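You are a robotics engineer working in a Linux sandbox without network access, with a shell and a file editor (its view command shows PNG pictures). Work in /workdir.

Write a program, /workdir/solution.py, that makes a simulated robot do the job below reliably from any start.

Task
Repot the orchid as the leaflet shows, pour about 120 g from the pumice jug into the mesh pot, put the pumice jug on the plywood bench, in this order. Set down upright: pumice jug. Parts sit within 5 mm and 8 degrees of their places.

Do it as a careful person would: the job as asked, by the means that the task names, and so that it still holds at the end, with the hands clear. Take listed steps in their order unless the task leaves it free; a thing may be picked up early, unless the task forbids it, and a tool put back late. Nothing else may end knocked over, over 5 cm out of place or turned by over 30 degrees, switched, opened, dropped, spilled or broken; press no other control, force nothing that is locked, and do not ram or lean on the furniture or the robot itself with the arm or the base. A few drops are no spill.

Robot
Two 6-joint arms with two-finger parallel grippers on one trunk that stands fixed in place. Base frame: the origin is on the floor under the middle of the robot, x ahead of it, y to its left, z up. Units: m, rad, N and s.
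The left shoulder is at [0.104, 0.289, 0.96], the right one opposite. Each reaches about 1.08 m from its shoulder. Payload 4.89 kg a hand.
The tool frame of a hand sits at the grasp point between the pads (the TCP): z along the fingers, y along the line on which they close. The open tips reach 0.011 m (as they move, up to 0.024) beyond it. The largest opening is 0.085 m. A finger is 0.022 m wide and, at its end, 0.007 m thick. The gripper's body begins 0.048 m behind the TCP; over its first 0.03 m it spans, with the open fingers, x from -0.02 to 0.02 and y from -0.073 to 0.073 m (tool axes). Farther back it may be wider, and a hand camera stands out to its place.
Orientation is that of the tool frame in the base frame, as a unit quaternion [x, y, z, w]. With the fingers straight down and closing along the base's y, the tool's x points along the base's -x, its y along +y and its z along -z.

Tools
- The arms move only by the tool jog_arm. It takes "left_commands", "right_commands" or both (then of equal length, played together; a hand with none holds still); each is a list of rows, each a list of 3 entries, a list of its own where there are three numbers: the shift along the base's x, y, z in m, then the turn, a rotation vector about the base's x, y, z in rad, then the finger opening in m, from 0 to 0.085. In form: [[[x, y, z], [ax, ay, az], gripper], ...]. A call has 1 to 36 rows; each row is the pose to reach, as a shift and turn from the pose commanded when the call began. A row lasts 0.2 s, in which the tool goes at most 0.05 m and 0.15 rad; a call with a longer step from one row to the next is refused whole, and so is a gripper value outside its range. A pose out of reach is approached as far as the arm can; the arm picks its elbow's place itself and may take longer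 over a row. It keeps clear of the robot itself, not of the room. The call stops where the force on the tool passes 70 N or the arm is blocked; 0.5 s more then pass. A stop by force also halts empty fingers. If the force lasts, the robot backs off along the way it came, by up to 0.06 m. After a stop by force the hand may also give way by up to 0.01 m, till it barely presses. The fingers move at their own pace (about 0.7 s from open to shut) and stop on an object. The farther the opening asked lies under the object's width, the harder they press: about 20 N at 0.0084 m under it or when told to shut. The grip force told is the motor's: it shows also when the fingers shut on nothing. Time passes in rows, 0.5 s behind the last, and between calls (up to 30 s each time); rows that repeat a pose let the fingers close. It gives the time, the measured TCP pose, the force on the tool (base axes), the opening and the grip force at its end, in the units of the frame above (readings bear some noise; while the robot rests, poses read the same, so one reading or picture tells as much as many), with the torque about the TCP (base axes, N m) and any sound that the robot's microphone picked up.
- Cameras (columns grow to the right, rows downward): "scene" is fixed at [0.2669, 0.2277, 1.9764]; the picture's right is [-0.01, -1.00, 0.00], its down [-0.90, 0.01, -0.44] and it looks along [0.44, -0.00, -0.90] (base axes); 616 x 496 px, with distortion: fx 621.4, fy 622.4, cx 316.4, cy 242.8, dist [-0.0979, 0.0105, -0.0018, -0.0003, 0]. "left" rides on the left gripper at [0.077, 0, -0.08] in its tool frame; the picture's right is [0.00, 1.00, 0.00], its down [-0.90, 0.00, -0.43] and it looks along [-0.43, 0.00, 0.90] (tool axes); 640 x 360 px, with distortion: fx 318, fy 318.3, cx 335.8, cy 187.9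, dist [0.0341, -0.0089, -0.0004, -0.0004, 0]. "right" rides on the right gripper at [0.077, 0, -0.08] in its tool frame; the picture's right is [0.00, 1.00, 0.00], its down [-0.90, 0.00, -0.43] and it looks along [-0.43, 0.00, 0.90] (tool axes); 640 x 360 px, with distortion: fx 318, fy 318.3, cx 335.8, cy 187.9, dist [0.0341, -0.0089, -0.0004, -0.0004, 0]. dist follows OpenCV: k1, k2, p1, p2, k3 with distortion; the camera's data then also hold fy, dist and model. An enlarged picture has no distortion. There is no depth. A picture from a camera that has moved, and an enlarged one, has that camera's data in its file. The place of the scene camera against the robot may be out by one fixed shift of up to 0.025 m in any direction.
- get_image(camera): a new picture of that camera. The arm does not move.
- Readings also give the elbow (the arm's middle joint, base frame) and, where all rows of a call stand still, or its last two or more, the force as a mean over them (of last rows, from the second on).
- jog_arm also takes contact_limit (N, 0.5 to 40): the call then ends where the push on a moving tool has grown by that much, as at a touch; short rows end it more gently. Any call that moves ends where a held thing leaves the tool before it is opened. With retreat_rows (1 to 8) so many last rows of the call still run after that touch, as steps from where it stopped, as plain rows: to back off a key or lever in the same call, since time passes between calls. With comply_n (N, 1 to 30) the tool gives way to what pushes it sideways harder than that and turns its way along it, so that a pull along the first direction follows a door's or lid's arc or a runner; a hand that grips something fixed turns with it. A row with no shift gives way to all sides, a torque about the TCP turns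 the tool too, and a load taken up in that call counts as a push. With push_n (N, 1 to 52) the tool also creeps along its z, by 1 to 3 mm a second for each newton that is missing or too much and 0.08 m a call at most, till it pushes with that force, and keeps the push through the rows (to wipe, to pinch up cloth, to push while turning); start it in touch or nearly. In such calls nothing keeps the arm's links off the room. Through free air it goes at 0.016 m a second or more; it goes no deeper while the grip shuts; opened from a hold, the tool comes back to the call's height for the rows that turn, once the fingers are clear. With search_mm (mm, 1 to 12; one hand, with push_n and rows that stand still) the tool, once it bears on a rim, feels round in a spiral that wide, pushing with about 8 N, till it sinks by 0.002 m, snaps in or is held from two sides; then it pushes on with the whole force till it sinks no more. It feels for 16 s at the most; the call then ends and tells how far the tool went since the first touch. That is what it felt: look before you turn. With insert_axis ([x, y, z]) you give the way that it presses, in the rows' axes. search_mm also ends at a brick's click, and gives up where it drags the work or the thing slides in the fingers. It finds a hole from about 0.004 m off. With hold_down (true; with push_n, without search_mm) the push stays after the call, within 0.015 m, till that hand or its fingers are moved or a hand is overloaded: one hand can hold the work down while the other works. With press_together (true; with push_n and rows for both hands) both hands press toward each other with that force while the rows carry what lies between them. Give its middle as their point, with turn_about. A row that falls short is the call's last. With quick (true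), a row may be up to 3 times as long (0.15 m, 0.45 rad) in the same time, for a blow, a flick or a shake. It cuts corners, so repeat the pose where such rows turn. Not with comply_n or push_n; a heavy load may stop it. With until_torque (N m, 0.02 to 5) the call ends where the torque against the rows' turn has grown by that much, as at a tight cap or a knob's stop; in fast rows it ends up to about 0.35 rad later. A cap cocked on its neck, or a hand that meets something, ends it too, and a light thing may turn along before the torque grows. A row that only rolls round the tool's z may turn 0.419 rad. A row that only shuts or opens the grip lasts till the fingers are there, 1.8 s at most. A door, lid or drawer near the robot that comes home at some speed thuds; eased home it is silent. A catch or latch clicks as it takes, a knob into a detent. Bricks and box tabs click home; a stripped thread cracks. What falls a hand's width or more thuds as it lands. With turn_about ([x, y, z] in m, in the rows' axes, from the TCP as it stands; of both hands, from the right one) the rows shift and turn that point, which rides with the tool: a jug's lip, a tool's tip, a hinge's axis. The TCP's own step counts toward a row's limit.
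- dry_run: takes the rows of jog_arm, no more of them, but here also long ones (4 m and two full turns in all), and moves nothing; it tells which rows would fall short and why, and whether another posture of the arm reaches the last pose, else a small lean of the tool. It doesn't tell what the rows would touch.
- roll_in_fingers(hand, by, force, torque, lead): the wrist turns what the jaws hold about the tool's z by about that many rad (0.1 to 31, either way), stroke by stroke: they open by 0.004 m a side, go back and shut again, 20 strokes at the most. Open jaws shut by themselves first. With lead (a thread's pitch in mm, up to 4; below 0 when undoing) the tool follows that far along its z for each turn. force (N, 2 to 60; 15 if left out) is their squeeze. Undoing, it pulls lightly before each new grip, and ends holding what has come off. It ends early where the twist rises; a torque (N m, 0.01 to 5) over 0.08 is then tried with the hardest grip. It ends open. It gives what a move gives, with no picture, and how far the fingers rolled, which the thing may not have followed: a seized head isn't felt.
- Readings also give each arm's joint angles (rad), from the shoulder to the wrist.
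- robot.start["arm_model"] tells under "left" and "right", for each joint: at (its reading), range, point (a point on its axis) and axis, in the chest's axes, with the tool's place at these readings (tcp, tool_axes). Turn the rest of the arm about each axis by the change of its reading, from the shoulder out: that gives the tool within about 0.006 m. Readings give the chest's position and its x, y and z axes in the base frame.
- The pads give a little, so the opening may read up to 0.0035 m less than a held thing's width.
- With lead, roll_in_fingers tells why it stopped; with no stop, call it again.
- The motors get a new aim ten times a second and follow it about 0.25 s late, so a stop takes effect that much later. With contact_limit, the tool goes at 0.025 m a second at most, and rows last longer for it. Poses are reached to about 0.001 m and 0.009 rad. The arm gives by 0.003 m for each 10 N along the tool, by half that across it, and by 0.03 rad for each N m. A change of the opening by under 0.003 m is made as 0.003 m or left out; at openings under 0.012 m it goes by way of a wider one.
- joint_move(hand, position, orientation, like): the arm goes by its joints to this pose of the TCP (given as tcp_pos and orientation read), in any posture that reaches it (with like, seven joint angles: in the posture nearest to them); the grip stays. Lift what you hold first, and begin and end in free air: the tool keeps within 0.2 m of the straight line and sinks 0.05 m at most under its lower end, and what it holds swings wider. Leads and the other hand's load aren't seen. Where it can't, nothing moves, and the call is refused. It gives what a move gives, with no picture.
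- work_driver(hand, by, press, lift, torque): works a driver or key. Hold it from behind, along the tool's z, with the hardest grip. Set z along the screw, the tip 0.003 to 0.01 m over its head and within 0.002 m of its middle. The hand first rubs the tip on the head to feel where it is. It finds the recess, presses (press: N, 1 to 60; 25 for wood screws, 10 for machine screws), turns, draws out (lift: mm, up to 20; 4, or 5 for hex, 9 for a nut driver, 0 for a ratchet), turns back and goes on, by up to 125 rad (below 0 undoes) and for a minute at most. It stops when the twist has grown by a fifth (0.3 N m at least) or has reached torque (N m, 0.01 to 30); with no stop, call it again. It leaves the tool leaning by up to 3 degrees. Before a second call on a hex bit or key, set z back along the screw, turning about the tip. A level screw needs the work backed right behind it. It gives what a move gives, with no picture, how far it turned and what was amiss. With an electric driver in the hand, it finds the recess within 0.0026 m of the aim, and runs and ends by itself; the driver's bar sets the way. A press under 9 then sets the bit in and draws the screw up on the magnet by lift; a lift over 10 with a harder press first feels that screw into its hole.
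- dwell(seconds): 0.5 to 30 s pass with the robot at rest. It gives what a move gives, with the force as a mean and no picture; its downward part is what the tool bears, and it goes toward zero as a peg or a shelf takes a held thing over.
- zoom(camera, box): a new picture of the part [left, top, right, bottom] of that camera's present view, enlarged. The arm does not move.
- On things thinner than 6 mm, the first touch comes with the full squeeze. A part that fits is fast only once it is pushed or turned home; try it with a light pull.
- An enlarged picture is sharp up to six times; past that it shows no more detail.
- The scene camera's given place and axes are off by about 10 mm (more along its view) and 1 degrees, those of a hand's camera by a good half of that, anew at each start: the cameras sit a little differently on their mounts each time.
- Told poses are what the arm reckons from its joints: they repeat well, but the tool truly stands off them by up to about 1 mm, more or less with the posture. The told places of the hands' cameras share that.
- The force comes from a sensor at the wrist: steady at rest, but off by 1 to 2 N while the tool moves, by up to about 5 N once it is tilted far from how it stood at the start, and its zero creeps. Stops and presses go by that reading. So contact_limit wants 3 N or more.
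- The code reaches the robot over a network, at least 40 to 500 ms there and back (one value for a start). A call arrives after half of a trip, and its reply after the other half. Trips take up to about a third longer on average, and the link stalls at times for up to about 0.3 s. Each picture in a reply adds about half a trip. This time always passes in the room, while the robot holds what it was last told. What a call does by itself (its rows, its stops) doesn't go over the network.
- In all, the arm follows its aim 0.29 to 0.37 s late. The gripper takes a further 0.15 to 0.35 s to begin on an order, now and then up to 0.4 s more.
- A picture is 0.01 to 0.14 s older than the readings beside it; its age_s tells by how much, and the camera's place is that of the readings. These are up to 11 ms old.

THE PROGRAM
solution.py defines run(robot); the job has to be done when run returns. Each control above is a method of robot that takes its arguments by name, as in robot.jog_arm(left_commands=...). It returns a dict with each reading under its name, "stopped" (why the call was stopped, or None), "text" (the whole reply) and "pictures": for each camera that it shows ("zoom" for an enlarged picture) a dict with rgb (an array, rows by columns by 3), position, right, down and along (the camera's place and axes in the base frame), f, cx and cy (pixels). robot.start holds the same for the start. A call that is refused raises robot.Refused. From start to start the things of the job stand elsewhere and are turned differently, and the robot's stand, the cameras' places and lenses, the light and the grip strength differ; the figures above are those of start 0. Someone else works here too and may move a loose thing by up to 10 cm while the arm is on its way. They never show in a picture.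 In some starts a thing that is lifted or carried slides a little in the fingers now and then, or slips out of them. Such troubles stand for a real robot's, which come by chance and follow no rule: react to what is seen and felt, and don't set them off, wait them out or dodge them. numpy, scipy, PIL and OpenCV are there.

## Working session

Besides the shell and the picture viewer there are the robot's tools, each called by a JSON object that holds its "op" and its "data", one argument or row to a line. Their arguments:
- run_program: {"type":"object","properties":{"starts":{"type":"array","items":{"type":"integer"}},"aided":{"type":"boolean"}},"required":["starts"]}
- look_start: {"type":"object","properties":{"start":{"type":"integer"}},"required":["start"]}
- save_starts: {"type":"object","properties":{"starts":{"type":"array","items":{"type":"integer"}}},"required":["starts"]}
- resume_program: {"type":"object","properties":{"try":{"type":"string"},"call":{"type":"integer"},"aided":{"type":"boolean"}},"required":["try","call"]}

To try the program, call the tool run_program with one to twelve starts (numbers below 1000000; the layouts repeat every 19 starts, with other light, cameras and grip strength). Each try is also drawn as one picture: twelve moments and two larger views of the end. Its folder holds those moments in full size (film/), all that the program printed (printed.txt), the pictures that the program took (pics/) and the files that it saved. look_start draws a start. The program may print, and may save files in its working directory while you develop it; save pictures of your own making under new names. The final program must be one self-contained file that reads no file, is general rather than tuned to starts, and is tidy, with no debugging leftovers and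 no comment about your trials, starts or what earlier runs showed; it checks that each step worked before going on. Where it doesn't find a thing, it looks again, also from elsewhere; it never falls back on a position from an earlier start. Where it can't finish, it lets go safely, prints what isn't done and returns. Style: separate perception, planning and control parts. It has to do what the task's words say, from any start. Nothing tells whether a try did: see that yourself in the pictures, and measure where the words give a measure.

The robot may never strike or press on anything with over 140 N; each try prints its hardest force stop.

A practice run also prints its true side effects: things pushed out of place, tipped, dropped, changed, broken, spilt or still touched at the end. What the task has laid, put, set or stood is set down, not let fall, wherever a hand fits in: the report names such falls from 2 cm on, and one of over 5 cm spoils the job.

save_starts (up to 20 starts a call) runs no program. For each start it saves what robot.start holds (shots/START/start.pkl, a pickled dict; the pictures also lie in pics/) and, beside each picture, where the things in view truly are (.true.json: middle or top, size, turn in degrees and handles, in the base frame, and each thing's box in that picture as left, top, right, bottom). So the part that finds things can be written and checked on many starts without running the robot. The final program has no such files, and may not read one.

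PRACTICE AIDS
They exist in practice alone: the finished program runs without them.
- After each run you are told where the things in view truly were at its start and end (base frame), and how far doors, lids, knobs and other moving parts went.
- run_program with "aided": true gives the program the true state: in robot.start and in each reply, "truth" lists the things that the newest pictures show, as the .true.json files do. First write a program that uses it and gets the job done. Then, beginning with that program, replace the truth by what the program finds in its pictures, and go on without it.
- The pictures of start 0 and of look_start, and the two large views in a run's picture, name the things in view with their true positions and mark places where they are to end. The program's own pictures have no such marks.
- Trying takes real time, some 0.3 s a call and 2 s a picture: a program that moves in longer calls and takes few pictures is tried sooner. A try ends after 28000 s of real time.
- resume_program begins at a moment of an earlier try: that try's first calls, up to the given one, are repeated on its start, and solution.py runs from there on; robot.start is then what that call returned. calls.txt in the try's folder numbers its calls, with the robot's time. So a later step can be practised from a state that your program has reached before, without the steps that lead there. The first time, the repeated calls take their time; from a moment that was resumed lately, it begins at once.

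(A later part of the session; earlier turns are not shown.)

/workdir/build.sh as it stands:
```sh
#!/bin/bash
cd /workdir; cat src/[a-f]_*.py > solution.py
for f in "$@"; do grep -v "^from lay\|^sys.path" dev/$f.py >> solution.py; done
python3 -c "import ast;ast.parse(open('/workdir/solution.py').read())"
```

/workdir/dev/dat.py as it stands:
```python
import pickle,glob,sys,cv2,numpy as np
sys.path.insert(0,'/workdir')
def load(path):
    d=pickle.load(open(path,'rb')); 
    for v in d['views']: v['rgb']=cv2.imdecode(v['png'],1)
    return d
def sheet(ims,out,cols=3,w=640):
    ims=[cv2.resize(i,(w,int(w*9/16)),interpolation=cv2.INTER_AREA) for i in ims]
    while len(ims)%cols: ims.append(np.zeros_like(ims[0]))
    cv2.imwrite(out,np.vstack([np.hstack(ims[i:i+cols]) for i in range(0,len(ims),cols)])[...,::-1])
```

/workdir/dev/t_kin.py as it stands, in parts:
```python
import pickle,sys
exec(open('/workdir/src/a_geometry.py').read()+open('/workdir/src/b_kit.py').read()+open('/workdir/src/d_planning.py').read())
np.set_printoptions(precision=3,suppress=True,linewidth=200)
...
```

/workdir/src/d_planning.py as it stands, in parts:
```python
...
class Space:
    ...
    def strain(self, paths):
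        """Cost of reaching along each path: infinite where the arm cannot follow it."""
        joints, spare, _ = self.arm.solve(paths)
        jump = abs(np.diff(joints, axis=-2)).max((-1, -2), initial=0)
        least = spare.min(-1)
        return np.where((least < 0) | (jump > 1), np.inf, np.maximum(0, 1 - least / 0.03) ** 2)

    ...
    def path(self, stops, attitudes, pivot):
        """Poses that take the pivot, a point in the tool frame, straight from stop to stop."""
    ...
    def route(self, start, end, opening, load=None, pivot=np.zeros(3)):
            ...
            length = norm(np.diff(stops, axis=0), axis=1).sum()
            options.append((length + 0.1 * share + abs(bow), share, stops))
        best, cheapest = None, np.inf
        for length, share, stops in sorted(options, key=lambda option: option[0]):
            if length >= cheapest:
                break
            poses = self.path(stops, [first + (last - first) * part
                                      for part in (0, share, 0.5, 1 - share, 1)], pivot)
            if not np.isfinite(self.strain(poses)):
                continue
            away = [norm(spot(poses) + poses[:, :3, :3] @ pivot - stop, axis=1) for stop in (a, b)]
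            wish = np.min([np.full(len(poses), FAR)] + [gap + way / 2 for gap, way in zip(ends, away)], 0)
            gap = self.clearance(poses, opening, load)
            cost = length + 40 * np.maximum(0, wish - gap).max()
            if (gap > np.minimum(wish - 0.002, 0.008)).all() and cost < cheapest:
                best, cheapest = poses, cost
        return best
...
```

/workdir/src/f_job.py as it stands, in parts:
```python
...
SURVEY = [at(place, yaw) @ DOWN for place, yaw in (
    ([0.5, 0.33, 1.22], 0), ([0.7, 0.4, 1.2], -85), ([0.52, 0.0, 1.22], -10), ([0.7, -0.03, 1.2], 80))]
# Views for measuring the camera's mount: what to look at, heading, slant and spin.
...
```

{"op": "run_program", "data": {
  "starts": [100,101,102,103,104,105,106,107,108,109,110,111],
  "aided": true
}}

```text
start 100: the program ran to its end; ended at 21 s after 11 calls; force stops 0; side effects: none; picture: runs/030_start100/film.png
truly, at the start (base frame, m): pot riser middle [0.55, -0.034, 0.75], turned 100.0 degrees; mesh pot middle [0.784, -0.008, 0.793], turned -177.0 degrees; air cone middle [0.647, 0.148, 0.764], turned -56.0 degrees; potbound orchid middle [0.736, 0.339, 0.869], turned -72.0 degrees; green cane middle [0.638, 0.348, 0.846], turned -90.0 degrees; water level gauge middle [0.635, 0.301, 0.791], turned -90.0 degrees; yellow name tag middle [0.636, 0.251, 0.791], turned -90.0 degrees; pumice jug middle [0.735, -0.147, 0.803], turned 6.0 degrees; plywood bench top [0.86, -0.179, 0.74], turned -90.0 degrees; green riser middle [0.65, -0.306, 0.807], turned -90.0 degrees; outgrown clear pot middle [0.737, 0.336, 0.776], turned -72.0 degrees; red riser middle [0.65, -0.254, 0.784], turned -90.0 degrees; blue riser middle [0.65, -0.358, 0.799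], turned -90.0 degrees
truly, at the end (base frame, m): pot riser middle [0.55, -0.034, 0.75], turned 100.0 degrees; mesh pot middle [0.784, -0.008, 0.793], turned -177.0 degrees; air cone middle [0.647, 0.148, 0.764], turned -56.0 degrees; potbound orchid middle [0.736, 0.339, 0.869], turned -72.0 degrees; green cane middle [0.638, 0.348, 0.846], turned -90.0 degrees; water level gauge middle [0.635, 0.301, 0.791], turned -90.0 degrees; yellow name tag middle [0.636, 0.251, 0.791], turned -90.0 degrees; pumice jug middle [0.735, -0.147, 0.803], turned 6.0 degrees; plywood bench top [0.86, -0.179, 0.74], turned -90.0 degrees

start 101: the program ran to its end; ended at 18 s after 11 calls; force stops 0; side effects: none; picture: runs/030_start101/film.png
truly, at the start (base frame, m): pot riser middle [0.664, 0.198, 0.75], turned 101.0 degrees; mesh pot middle [0.931, -0.049, 0.793], turned -73.0 degrees; air cone middle [0.701, 0.414, 0.764], turned -64.0 degrees; potbound orchid middle [0.902, 0.394, 0.869], turned -125.0 degrees; green cane middle [0.738, 0.349, 0.846], turned -90.0 degrees; water level gauge middle [0.735, 0.301, 0.791], turned -90.0 degrees; yellow name tag middle [0.736, 0.251, 0.791], turned -90.0 degrees; pumice jug middle [0.769, -0.057, 0.803], turned -123.0 degrees; plywood bench top [0.96, -0.179, 0.74], turned -90.0 degrees
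truly, at the end (base frame, m): pot riser middle [0.664, 0.198, 0.75], turned 101.0 degrees; mesh pot middle [0.931, -0.049, 0.793], turned -73.0 degrees; air cone middle [0.701, 0.414, 0.764], turned -64.0 degrees; potbound orchid middle [0.902, 0.394, 0.869], turned -125.0 degrees; green cane middle [0.738, 0.349, 0.846], turned -90.0 degrees; water level gauge middle [0.735, 0.301, 0.791], turned -90.0 degrees; yellow name tag middle [0.736, 0.251, 0.791], turned -90.0 degrees; pumice jug middle [0.769, -0.057, 0.803], turned -123.0 degrees; plywood bench top [0.96, -0.179, 0.74], turned -90.0 degrees

start 102: the program ran to its end; ended at 19 s after 11 calls; force stops 0; side effects: none; picture: runs/030_start102/film.png
truly, at the start (base frame, m): pot riser middle [0.528, 0.074, 0.75], turned -95.0 degrees; mesh pot middle [0.685, -0.109, 0.793], turned -75.0 degrees; air cone middle [0.626, 0.027, 0.764], turned -89.0 degrees; potbound orchid middle [0.733, 0.371, 0.869], turned -122.0 degrees; green cane middle [0.538, 0.348, 0.846], turned -90.0 degrees; water level gauge middle [0.535, 0.301, 0.791], turned -90.0 degrees; yellow name tag middle [0.536, 0.251, 0.791], turned -90.0 degrees; pumice jug middle [0.454, -0.132, 0.803], turned -119.0 degrees; plywood bench top [0.76, -0.179, 0.74], turned -90.0 degrees; green riser middle [0.55, -0.306, 0.807], turned -90.0 degrees; red riser middle [0.55, -0.254, 0.784], turned -90.0 degrees; glazed cover pot middle [0.68, 0.161, 0.798], turned -90.0 degrees; blue riser middle [0.55, -0.358, 0.799], turned -90.0 degrees
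truly, at the end (base frame, m): pot riser middle [0.528, 0.074, 0.75], turned -95.0 degrees; mesh pot middle [0.685, -0.109, 0.793], turned -75.0 degrees; air cone middle [0.626, 0.027, 0.764], turned -89.0 degrees; potbound orchid middle [0.733, 0.371, 0.869], turned -122.0 degrees; green cane middle [0.538, 0.348, 0.846], turned -90.0 degrees; water level gauge middle [0.535, 0.301, 0.791], turned -90.0 degrees; yellow name tag middle [0.536, 0.251, 0.791], turned -90.0 degrees; pumice jug middle [0.454, -0.132, 0.803], turned -119.0 degrees; plywood bench top [0.76, -0.179, 0.74], turned -90.0 degrees; yellow riser middle [0.55, -0.41, 0.792], turned -90.0 degrees; blue riser middle [0.55, -0.358, 0.799], turned -90.0 degrees; green riser middle [0.55, -0.306, 0.807], turned -90.0 degrees; pressure gauge middle [0.55, -0.462, 0.771], turned -90.0 degrees

start 103: the program ran to its end; ended at 20 s after 11 calls; force stops 0; side effects: none; picture: runs/030_start103/film.png
truly, at the start (base frame, m): pot riser middle [0.501, 0.01, 0.75], turned -35.0 degrees; mesh pot middle [0.708, -0.065, 0.793], turned 175.0 degrees; air cone middle [0.483, 0.226, 0.764], turned -15.0 degrees; potbound orchid middle [0.763, 0.454, 0.869], turned -80.0 degrees; green cane middle [0.538, 0.399, 0.846], turned -90.0 degrees; water level gauge middle [0.535, 0.351, 0.791], turned -90.0 degrees; yellow name tag middle [0.536, 0.301, 0.791], turned -90.0 degrees; pumice jug middle [0.694, 0.069, 0.803], turned -1.0 degrees; plywood bench top [0.76, -0.129, 0.74], turned -90.0 degrees
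truly, at the end (base frame, m): pot riser middle [0.501, 0.01, 0.75], turned -35.0 degrees; mesh pot middle [0.708, -0.065, 0.793], turned 175.0 degrees; air cone middle [0.483, 0.226, 0.764], turned -15.0 degrees; potbound orchid middle [0.763, 0.454, 0.869], turned -80.0 degrees; green cane middle [0.538, 0.399, 0.846], turned -90.0 degrees; water level gauge middle [0.535, 0.351, 0.791], turned -90.0 degrees; yellow name tag middle [0.536, 0.301, 0.791], turned -90.0 degrees; pumice jug middle [0.694, 0.069, 0.803], turned -1.0 degrees; plywood bench top [0.76, -0.129, 0.74], turned -90.0 degrees; yellow riser middle [0.55, -0.36, 0.792], turned -90.0 degrees; pressure gauge middle [0.55, -0.412, 0.771], turned -90.0 degrees; blue riser middle [0.55, -0.308, 0.799], turned -90.0 degrees; green riser middle [0.55, -0.256, 0.807], turned -90.0 degrees

start 104: the program ran to its end; ended at 22 s after 11 calls; force stops 0; side effects: none; picture: runs/030_start104/film.png
truly, at the start (base frame, m): pot riser middle [0.504, 0.096, 0.75], turned -126.0 degrees; mesh pot middle [0.7, -0.133, 0.793], turned 71.0 degrees; air cone middle [0.461, 0.234, 0.764], turned 88.0 degrees; potbound orchid middle [0.724, 0.372, 0.869], turned -97.0 degrees; green cane middle [0.538, 0.349, 0.846], turned -90.0 degrees; water level gauge middle [0.535, 0.301, 0.791], turned -90.0 degrees; yellow name tag middle [0.536, 0.251, 0.791], turned -90.0 degrees; pumice jug middle [0.511, -0.156, 0.803], turned 167.0 degrees; plywood bench top [0.76, -0.179, 0.74], turned -90.0 degrees; green riser middle [0.55, -0.306, 0.807], turned -90.0 degrees; red riser middle [0.55, -0.254, 0.784], turned -90.0 degrees; blue riser middle [0.55, -0.358, 0.799], turned -90.0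 degrees; yellow riser middle [0.55, -0.41, 0.792], turned -90.0 degrees; yellow mist nozzle middle [0.68, -0.244, 0.755], turned -90.0 degrees
truly, at the end (base frame, m): pot riser middle [0.504, 0.096, 0.75], turned -126.0 degrees; mesh pot middle [0.7, -0.133, 0.793], turned 71.0 degrees; air cone middle [0.461, 0.234, 0.764], turned 88.0 degrees; potbound orchid middle [0.724, 0.372, 0.869], turned -97.0 degrees; green cane middle [0.538, 0.349, 0.846], turned -90.0 degrees; water level gauge middle [0.535, 0.301, 0.791], turned -90.0 degrees; yellow name tag middle [0.536, 0.251, 0.791], turned -90.0 degrees; pumice jug middle [0.511, -0.156, 0.803], turned 167.0 degrees; plywood bench top [0.76, -0.179, 0.74], turned -90.0 degrees; yellow riser middle [0.55, -0.41, 0.792], turned -90.0 degrees; blue riser middle [0.55, -0.358, 0.799], turned -90.0 degrees; green riser middle [0.55, -0.306, 0.807], turned -90.0 degrees; pressure gauge middle [0.55, -0.462, 0.771], turned -90.0 degrees

start 105: the program ran to its end; ended at 19 s after 11 calls; force stops 0; side effects: none; picture: runs/030_start105/film.png
truly, at the start (base frame, m): pot riser middle [0.616, 0.078, 0.75], turned -89.0 degrees; mesh pot middle [0.823, 0.034, 0.793], turned 90.0 degrees; air cone middle [0.548, 0.402, 0.764], turned -74.0 degrees; potbound orchid middle [0.716, 0.42, 0.869], turned -73.0 degrees; green cane middle [0.638, 0.398, 0.846], turned -90.0 degrees; water level gauge middle [0.635, 0.351, 0.791], turned -90.0 degrees; yellow name tag middle [0.636, 0.301, 0.791], turned -90.0 degrees; pumice jug middle [0.627, -0.059, 0.803], turned 73.0 degrees; plywood bench top [0.86, -0.129, 0.74], turned -90.0 degrees
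truly, at the end (base frame, m): pot riser middle [0.616, 0.078, 0.75], turned -89.0 degrees; mesh pot middle [0.823, 0.034, 0.793], turned 90.0 degrees; air cone middle [0.548, 0.402, 0.764], turned -74.0 degrees; potbound orchid middle [0.716, 0.42, 0.869], turned -73.0 degrees; green cane middle [0.638, 0.398, 0.846], turned -90.0 degrees; water level gauge middle [0.635, 0.351, 0.791], turned -90.0 degrees; yellow name tag middle [0.636, 0.301, 0.791], turned -90.0 degrees; pumice jug middle [0.627, -0.059, 0.803], turned 73.0 degrees; plywood bench top [0.86, -0.129, 0.74], turned -90.0 degrees

start 106: the program ran to its end; ended at 18 s after 11 calls; force stops 0; side effects: none; picture: runs/030_start106/film.png
truly, at the start (base frame, m): pot riser middle [0.649, -0.005, 0.75], turned 52.0 degrees; mesh pot middle [0.802, 0.0, 0.793], turned -4.0 degrees; air cone middle [0.617, 0.156, 0.764], turned 55.0 degrees; potbound orchid middle [0.736, 0.392, 0.869], turned -122.0 degrees; green cane middle [0.638, 0.349, 0.846], turned -90.0 degrees; water level gauge middle [0.635, 0.301, 0.791], turned -90.0 degrees; yellow name tag middle [0.636, 0.251, 0.791], turned -90.0 degrees; pumice jug middle [0.618, -0.142, 0.803], turned 177.0 degrees; plywood bench top [0.86, -0.179, 0.74], turned -90.0 degrees
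truly, at the end (base frame, m): pot riser middle [0.649, -0.005, 0.75], turned 52.0 degrees; mesh pot middle [0.802, 0.0, 0.793], turned -4.0 degrees; air cone middle [0.617, 0.156, 0.764], turned 55.0 degrees; potbound orchid middle [0.736, 0.392, 0.869], turned -122.0 degrees; green cane middle [0.638, 0.349, 0.846], turned -90.0 degrees; water level gauge middle [0.635, 0.301, 0.791], turned -90.0 degrees; yellow name tag middle [0.636, 0.251, 0.791], turned -90.0 degrees; pumice jug middle [0.618, -0.142, 0.803], turned 177.0 degrees; plywood bench top [0.86, -0.179, 0.74], turned -90.0 degrees

start 107: the program ran to its end; ended at 18 s after 11 calls; force stops 0; side effects: none; picture: runs/030_start107/film.png
truly, at the start (base frame, m): pot riser middle [0.701, 0.029, 0.75], turned -34.0 degrees; mesh pot middle [0.856, -0.013, 0.793], turned -172.0 degrees; air cone middle [0.791, 0.28, 0.764], turned 96.0 degrees; potbound orchid middle [0.964, 0.358, 0.869], turned -88.0 degrees; green cane middle [0.738, 0.349, 0.846], turned -90.0 degrees; water level gauge middle [0.735, 0.301, 0.791], turned -90.0 degrees; yellow name tag middle [0.736, 0.251, 0.791], turned -90.0 degrees; pumice jug middle [0.722, -0.144, 0.803], turned -85.0 degrees; plywood bench top [0.96, -0.179, 0.74], turned -90.0 degrees
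truly, at the end (base frame, m): pot riser middle [0.701, 0.029, 0.75], turned -34.0 degrees; mesh pot middle [0.856, -0.013, 0.793], turned -172.0 degrees; air cone middle [0.791, 0.28, 0.764], turned 96.0 degrees; potbound orchid middle [0.964, 0.358, 0.869], turned -88.0 degrees; green cane middle [0.738, 0.349, 0.846], turned -90.0 degrees; water level gauge middle [0.735, 0.301, 0.791], turned -90.0 degrees; yellow name tag middle [0.736, 0.251, 0.791], turned -90.0 degrees; pumice jug middle [0.722, -0.144, 0.803], turned -85.0 degrees; plywood bench top [0.96, -0.179, 0.74], turned -90.0 degrees

start 108: the program ran to its end; ended at 22 s after 11 calls; force stops 0; side effects: none; picture: runs/030_start108/film.png
truly, at the start (base frame, m): pot riser middle [0.585, 0.079, 0.75], turned -85.0 degrees; mesh pot middle [0.805, -0.102, 0.793], turned 19.0 degrees; air cone middle [0.659, 0.185, 0.764], turned -51.0 degrees; potbound orchid middle [0.836, 0.354, 0.869], turned -75.0 degrees; green cane middle [0.638, 0.348, 0.846], turned -90.0 degrees; water level gauge middle [0.635, 0.301, 0.791], turned -90.0 degrees; yellow name tag middle [0.636, 0.251, 0.791], turned -90.0 degrees; pumice jug middle [0.617, -0.147, 0.803], turned -13.0 degrees; plywood bench top [0.86, -0.179, 0.74], turned -90.0 degrees; green riser middle [0.65, -0.306, 0.807], turned -90.0 degrees; red riser middle [0.65, -0.254, 0.784], turned -90.0 degrees; blue riser middle [0.65, -0.358, 0.799], turned -90.0 degrees
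truly, at the end (base frame, m): pot riser middle [0.585, 0.079, 0.75], turned -85.0 degrees; mesh pot middle [0.805, -0.102, 0.793], turned 19.0 degrees; air cone middle [0.659, 0.185, 0.764], turned -51.0 degrees; potbound orchid middle [0.836, 0.354, 0.869], turned -75.0 degrees; green cane middle [0.638, 0.348, 0.846], turned -90.0 degrees; water level gauge middle [0.635, 0.301, 0.791], turned -90.0 degrees; yellow name tag middle [0.636, 0.251, 0.791], turned -90.0 degrees; pumice jug middle [0.617, -0.147, 0.803], turned -13.0 degrees

start 109: the program ran to its end; ended at 20 s after 11 calls; force stops 0; side effects: none; picture: runs/030_start109/film.png
truly, at the start (base frame, m): pot riser middle [0.668, 0.067, 0.75], turned -65.0 degrees; mesh pot middle [0.88, 0.016, 0.793], turned -90.0 degrees; air cone middle [0.666, 0.181, 0.764], turned 46.0 degrees; potbound orchid middle [0.846, 0.405, 0.869], turned -87.0 degrees; green cane middle [0.688, 0.398, 0.846], turned -90.0 degrees; water level gauge middle [0.685, 0.351, 0.791], turned -90.0 degrees; yellow name tag middle [0.686, 0.301, 0.791], turned -90.0 degrees; pumice jug middle [0.688, -0.08, 0.803], turned 88.0 degrees; plywood bench top [0.91, -0.129, 0.74], turned -90.0 degrees; green riser middle [0.7, -0.256, 0.807], turned -90.0 degrees; red riser middle [0.7, -0.204, 0.784], turned -90.0 degrees; blue riser middle [0.7, -0.308, 0.799], turned -90.0 degrees; yellow riser middle [0.7, -0.36, 0.792], turned -90.0 degrees; pressure gauge middle [0.7, -0.412, 0.771], turned -90.0 degrees
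truly, at the end (base frame, m): pot riser middle [0.668, 0.067, 0.75], turned -65.0 degrees; mesh pot middle [0.88, 0.016, 0.793], turned -90.0 degrees; air cone middle [0.666, 0.181, 0.764], turned 46.0 degrees; potbound orchid middle [0.846, 0.405, 0.869], turned -87.0 degrees; green cane middle [0.688, 0.398, 0.846], turned -90.0 degrees; water level gauge middle [0.685, 0.351, 0.791], turned -90.0 degrees; yellow name tag middle [0.686, 0.301, 0.791], turned -90.0 degrees; pumice jug middle [0.688, -0.08, 0.803], turned 88.0 degrees; plywood bench top [0.91, -0.129, 0.74], turned -90.0 degrees

start 110: the program ran to its end; ended at 18 s after 11 calls; force stops 0; side effects: none; picture: runs/030_start110/film.png
truly, at the start (base frame, m): pot riser middle [0.677, 0.228, 0.75], turned -95.0 degrees; mesh pot middle [0.846, 0.064, 0.793], turned 105.0 degrees; air cone middle [0.741, 0.429, 0.764], turned 47.0 degrees; potbound orchid middle [0.834, 0.5, 0.869], turned -99.0 degrees; green cane middle [0.688, 0.448, 0.846], turned -90.0 degrees; water level gauge middle [0.685, 0.401, 0.791], turned -90.0 degrees; yellow name tag middle [0.686, 0.351, 0.791], turned -90.0 degrees; pumice jug middle [0.676, -0.045, 0.803], turned -150.0 degrees; plywood bench top [0.91, -0.079, 0.74], turned -90.0 degrees
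truly, at the end (base frame, m): pot riser middle [0.677, 0.228, 0.75], turned -95.0 degrees; mesh pot middle [0.846, 0.064, 0.793], turned 105.0 degrees; air cone middle [0.741, 0.429, 0.764], turned 47.0 degrees; potbound orchid middle [0.834, 0.5, 0.869], turned -99.0 degrees; green cane middle [0.688, 0.448, 0.846], turned -90.0 degrees; water level gauge middle [0.685, 0.401, 0.791], turned -90.0 degrees; yellow name tag middle [0.686, 0.351, 0.791], turned -90.0 degrees; pumice jug middle [0.676, -0.045, 0.803], turned -150.0 degrees; plywood bench top [0.91, -0.079, 0.74], turned -90.0 degrees; green riser middle [0.7, -0.206, 0.807], turned -90.0 degrees; red riser middle [0.7, -0.154, 0.784], turned -90.0 degrees

start 111: the program ran to its end; ended at 18 s after 11 calls; force stops 0; side effects: none; picture: runs/030_start111/film.png
truly, at the start (base frame, m): pot riser middle [0.596, 0.01, 0.75], turned -8.0 degrees; mesh pot middle [0.764, -0.059, 0.793], turned 92.0 degrees; air cone middle [0.559, 0.143, 0.764], turned 42.0 degrees; potbound orchid middle [0.73, 0.391, 0.869], turned -119.0 degrees; green cane middle [0.588, 0.349, 0.846], turned -90.0 degrees; water level gauge middle [0.585, 0.301, 0.791], turned -90.0 degrees; yellow name tag middle [0.586, 0.251, 0.791], turned -90.0 degrees; pumice jug middle [0.57, -0.152, 0.803], turned -130.0 degrees; plywood bench top [0.81, -0.179, 0.74], turned -90.0 degrees; green riser middle [0.6, -0.306, 0.807], turned -90.0 degrees; red riser middle [0.6, -0.254, 0.784], turned -90.0 degrees; outgrown clear pot middle [0.728, 0.388, 0.776], turned -119.0 degrees
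truly, at the end (base frame, m): pot riser middle [0.596, 0.01, 0.75], turned -8.0 degrees; mesh pot middle [0.764, -0.059, 0.793], turned 92.0 degrees; air cone middle [0.559, 0.143, 0.764], turned 42.0 degrees; potbound orchid middle [0.73, 0.391, 0.869], turned -119.0 degrees; green cane middle [0.588, 0.349, 0.846], turned -90.0 degrees; water level gauge middle [0.585, 0.301, 0.791], turned -90.0 degrees; yellow name tag middle [0.586, 0.251, 0.791], turned -90.0 degrees; pumice jug middle [0.57, -0.152, 0.803], turned -130.0 degrees; plywood bench top [0.81, -0.179, 0.74], turned -90.0 degrees; yellow riser middle [0.6, -0.41, 0.792], turned -90.0 degrees; blue riser middle [0.6, -0.358, 0.799], turned -90.0 degrees; green riser middle [0.6, -0.306, 0.807], turned -90.0 degrees; pressure gauge middle [0.6, -0.462, 0.771], turned -90.0 degrees
```

```bash
cd /workdir; cat runs/030_start10[0-3]/log.txt; cat runs/030_start100/calls.txt; python3 - <<'E'
import sys; sys.path.insert(0,'/workdir/dev')
from dat import *
ims=[]
for s in (100,101,103):
    d=load(f'runs/030_start{s}/d001_survey_all.pkl'); ims+=[v['rgb'] for v in d['views']]; print(d['tool'].round(2))
sheet(ims,'pics/t.png',4,480)
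E
```

```text
FAILED no way to look at the riser
FAILED no way to look at the riser
FAILED no way to look at the riser
FAILED no way to look at the riser
1 0.2 s get_image
2 0.6 s get_image
3 3.5 s jog_arm
4 5.2 s jog_arm
5 5.5 s get_image
6 10.4 s jog_arm
7 10.8 s get_image
8 15.3 s jog_arm
9 15.6 s get_image
10 20.4 s jog_arm
11 20.8 s get_image
[[-0.26 -0.97  0.01  0.69]
 [-0.97  0.26 -0.   -0.03]
 [ 0.   -0.01 -1.    1.2 ]
 [ 0.    0.    0.    1.  ]]
[[-0.26 -0.97  0.01  0.69]
 [-0.97  0.26 -0.   -0.03]
 [ 0.   -0.01 -1.    1.2 ]
 [ 0.    0.    0.    1.  ]]
[[-0.26 -0.97  0.01  0.69]
 [-0.97  0.26 -0.   -0.03]
 [-0.   -0.01 -1.    1.2 ]
 [ 0.    0.    0.    1.  ]]
```

View /workdir/pics/t.png

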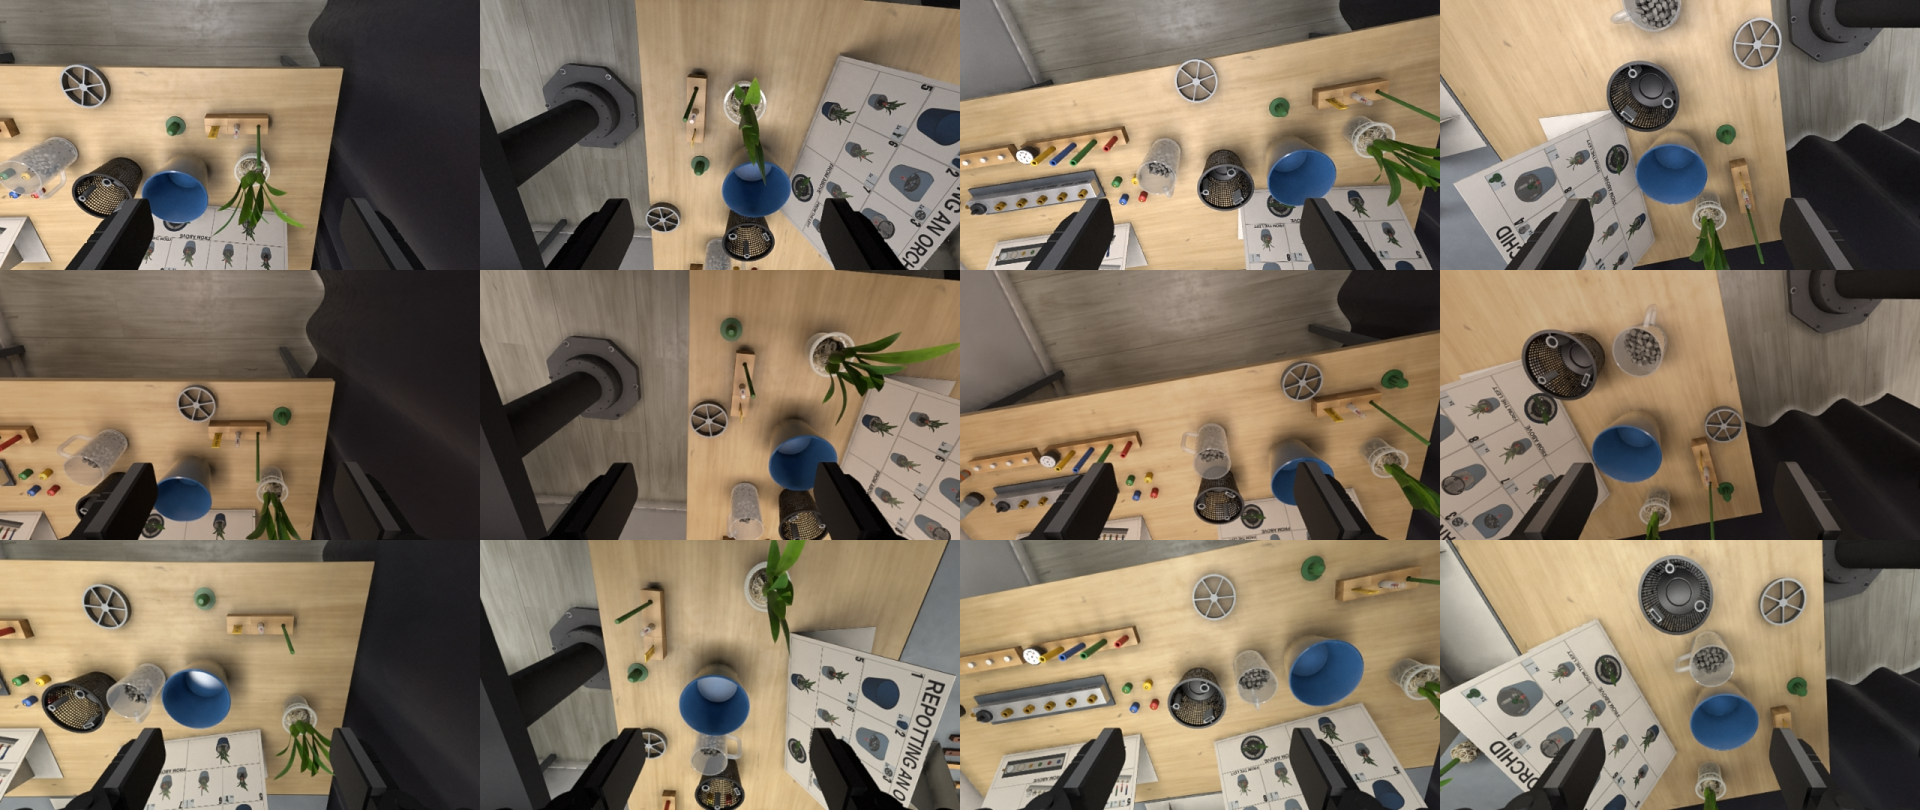

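```bash
cd /workdir; python3 - <<'E'
s=open('src/f_job.py').read()
s=s.replace("([0.52, 0.0, 1.22], -10), ([0.7, -0.03, 1.2], 80))]","([0.66, -0.03, 1.2], 75), ([0.52, 0.0, 1.22], -10))]")
open('src/f_job.py','w').write(s)
s=open('src/d_planning.py').read()
s=s.replace("if not np.isfinite(self.strain(poses)):","if not np.isfinite(self.strain(poses[3:])):")
open('src/d_planning.py','w').write(s)
E
./build.sh world0 aided
```

```text
(no output)
```

{"op": "run_program", "data": {
  "starts": [100],
  "aided": true
}}

```text
start 100: the program ran to its end; ended at 642 s after 295 calls; force stops 0; side effects: none; picture: runs/031_start100/film.png
truly, at the start (base frame, m): pot riser middle [0.55, -0.034, 0.75], turned 100.0 degrees; mesh pot middle [0.784, -0.008, 0.793], turned -177.0 degrees; air cone middle [0.647, 0.148, 0.764], turned -56.0 degrees; potbound orchid middle [0.736, 0.339, 0.869], turned -72.0 degrees; green cane middle [0.638, 0.348, 0.846], turned -90.0 degrees; water level gauge middle [0.635, 0.301, 0.791], turned -90.0 degrees; yellow name tag middle [0.636, 0.251, 0.791], turned -90.0 degrees; pumice jug middle [0.735, -0.147, 0.803], turned 6.0 degrees; plywood bench top [0.86, -0.179, 0.74], turned -90.0 degrees; green riser middle [0.65, -0.306, 0.807], turned -90.0 degrees; outgrown clear pot middle [0.737, 0.336, 0.776], turned -72.0 degrees; red riser middle [0.65, -0.254, 0.784], turned -90.0 degrees; blue riser middle [0.65, -0.358, 0.799], turned -90.0 degrees
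truly, at the end (base frame, m): mesh pot middle [0.781, 0.159, 0.821], turned -92.0 degrees; potbound orchid middle [0.781, 0.163, 0.902], turned -92.0 degrees; green cane middle [0.828, 0.157, 0.932], turned -92.0 degrees; water level gauge middle [0.758, 0.119, 0.877], turned -92.0 degrees; yellow name tag middle [0.761, 0.201, 0.887], turned -154.0 degrees; pumice jug middle [0.615, -0.078, 0.803], turned 137.0 degrees; plywood bench top [0.86, -0.179, 0.74], turned -90.0 degrees; red riser middle [0.65, -0.254, 0.784], turned -90.0 degrees; glazed cover pot middle [0.78, 0.161, 0.798], turned -90.0 degrees; green riser middle [0.65, -0.306, 0.807], turned -90.0 degrees; yellow mist nozzle middle [0.78, -0.244, 0.755], turned -90.0 degrees; blue riser middle [0.65, -0.358, 0.799], turned -90.0 degrees; green mist nozzle middle [0.78, -0.299, 0.755], turned -90.0 degrees; red mist nozzle middle [0.84, -0.244, 0.755], turned -90.0 degrees; outgrown clear pot middle [0.737, 0.336, 0.776], turned -72.0 degrees; yellow riser middle [0.65, -0.41, 0.792], turned -90.0 degrees
```

```bash
cd /workdir; grep -v "lifted\|carried\|seated" runs/031_start100/log.txt
```

```text
riser PLACED err [1. 1. 0.] yaw 0 tilt 0 t 124
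mesh pot PLACED err [ 1. -2.  0.] yaw -2 tilt 0 t 183
air cone PLACED err [0. 1. 0.] yaw 1 tilt 0 t 238
orchid PLACED err [-0.2 -0.3  1. ] yaw 0 tilt 0 t 302
cane PLACED err [ 1.  -0.4  0. ] tilt 1 t 378
gauge PLACED err [-0.5 -1.  -0. ] yaw 0 tilt 0 t 465
name tag PLACED err [ 1.  -1.1  0. ] yaw 0 tilt 1 t 534
pumice jug PLACED err [-0.1 -2.   0. ] yaw -1 tilt 0 t 598
pumice jug PLACED err [-1.  0.  0.] yaw 0 tilt 0 t 642
```

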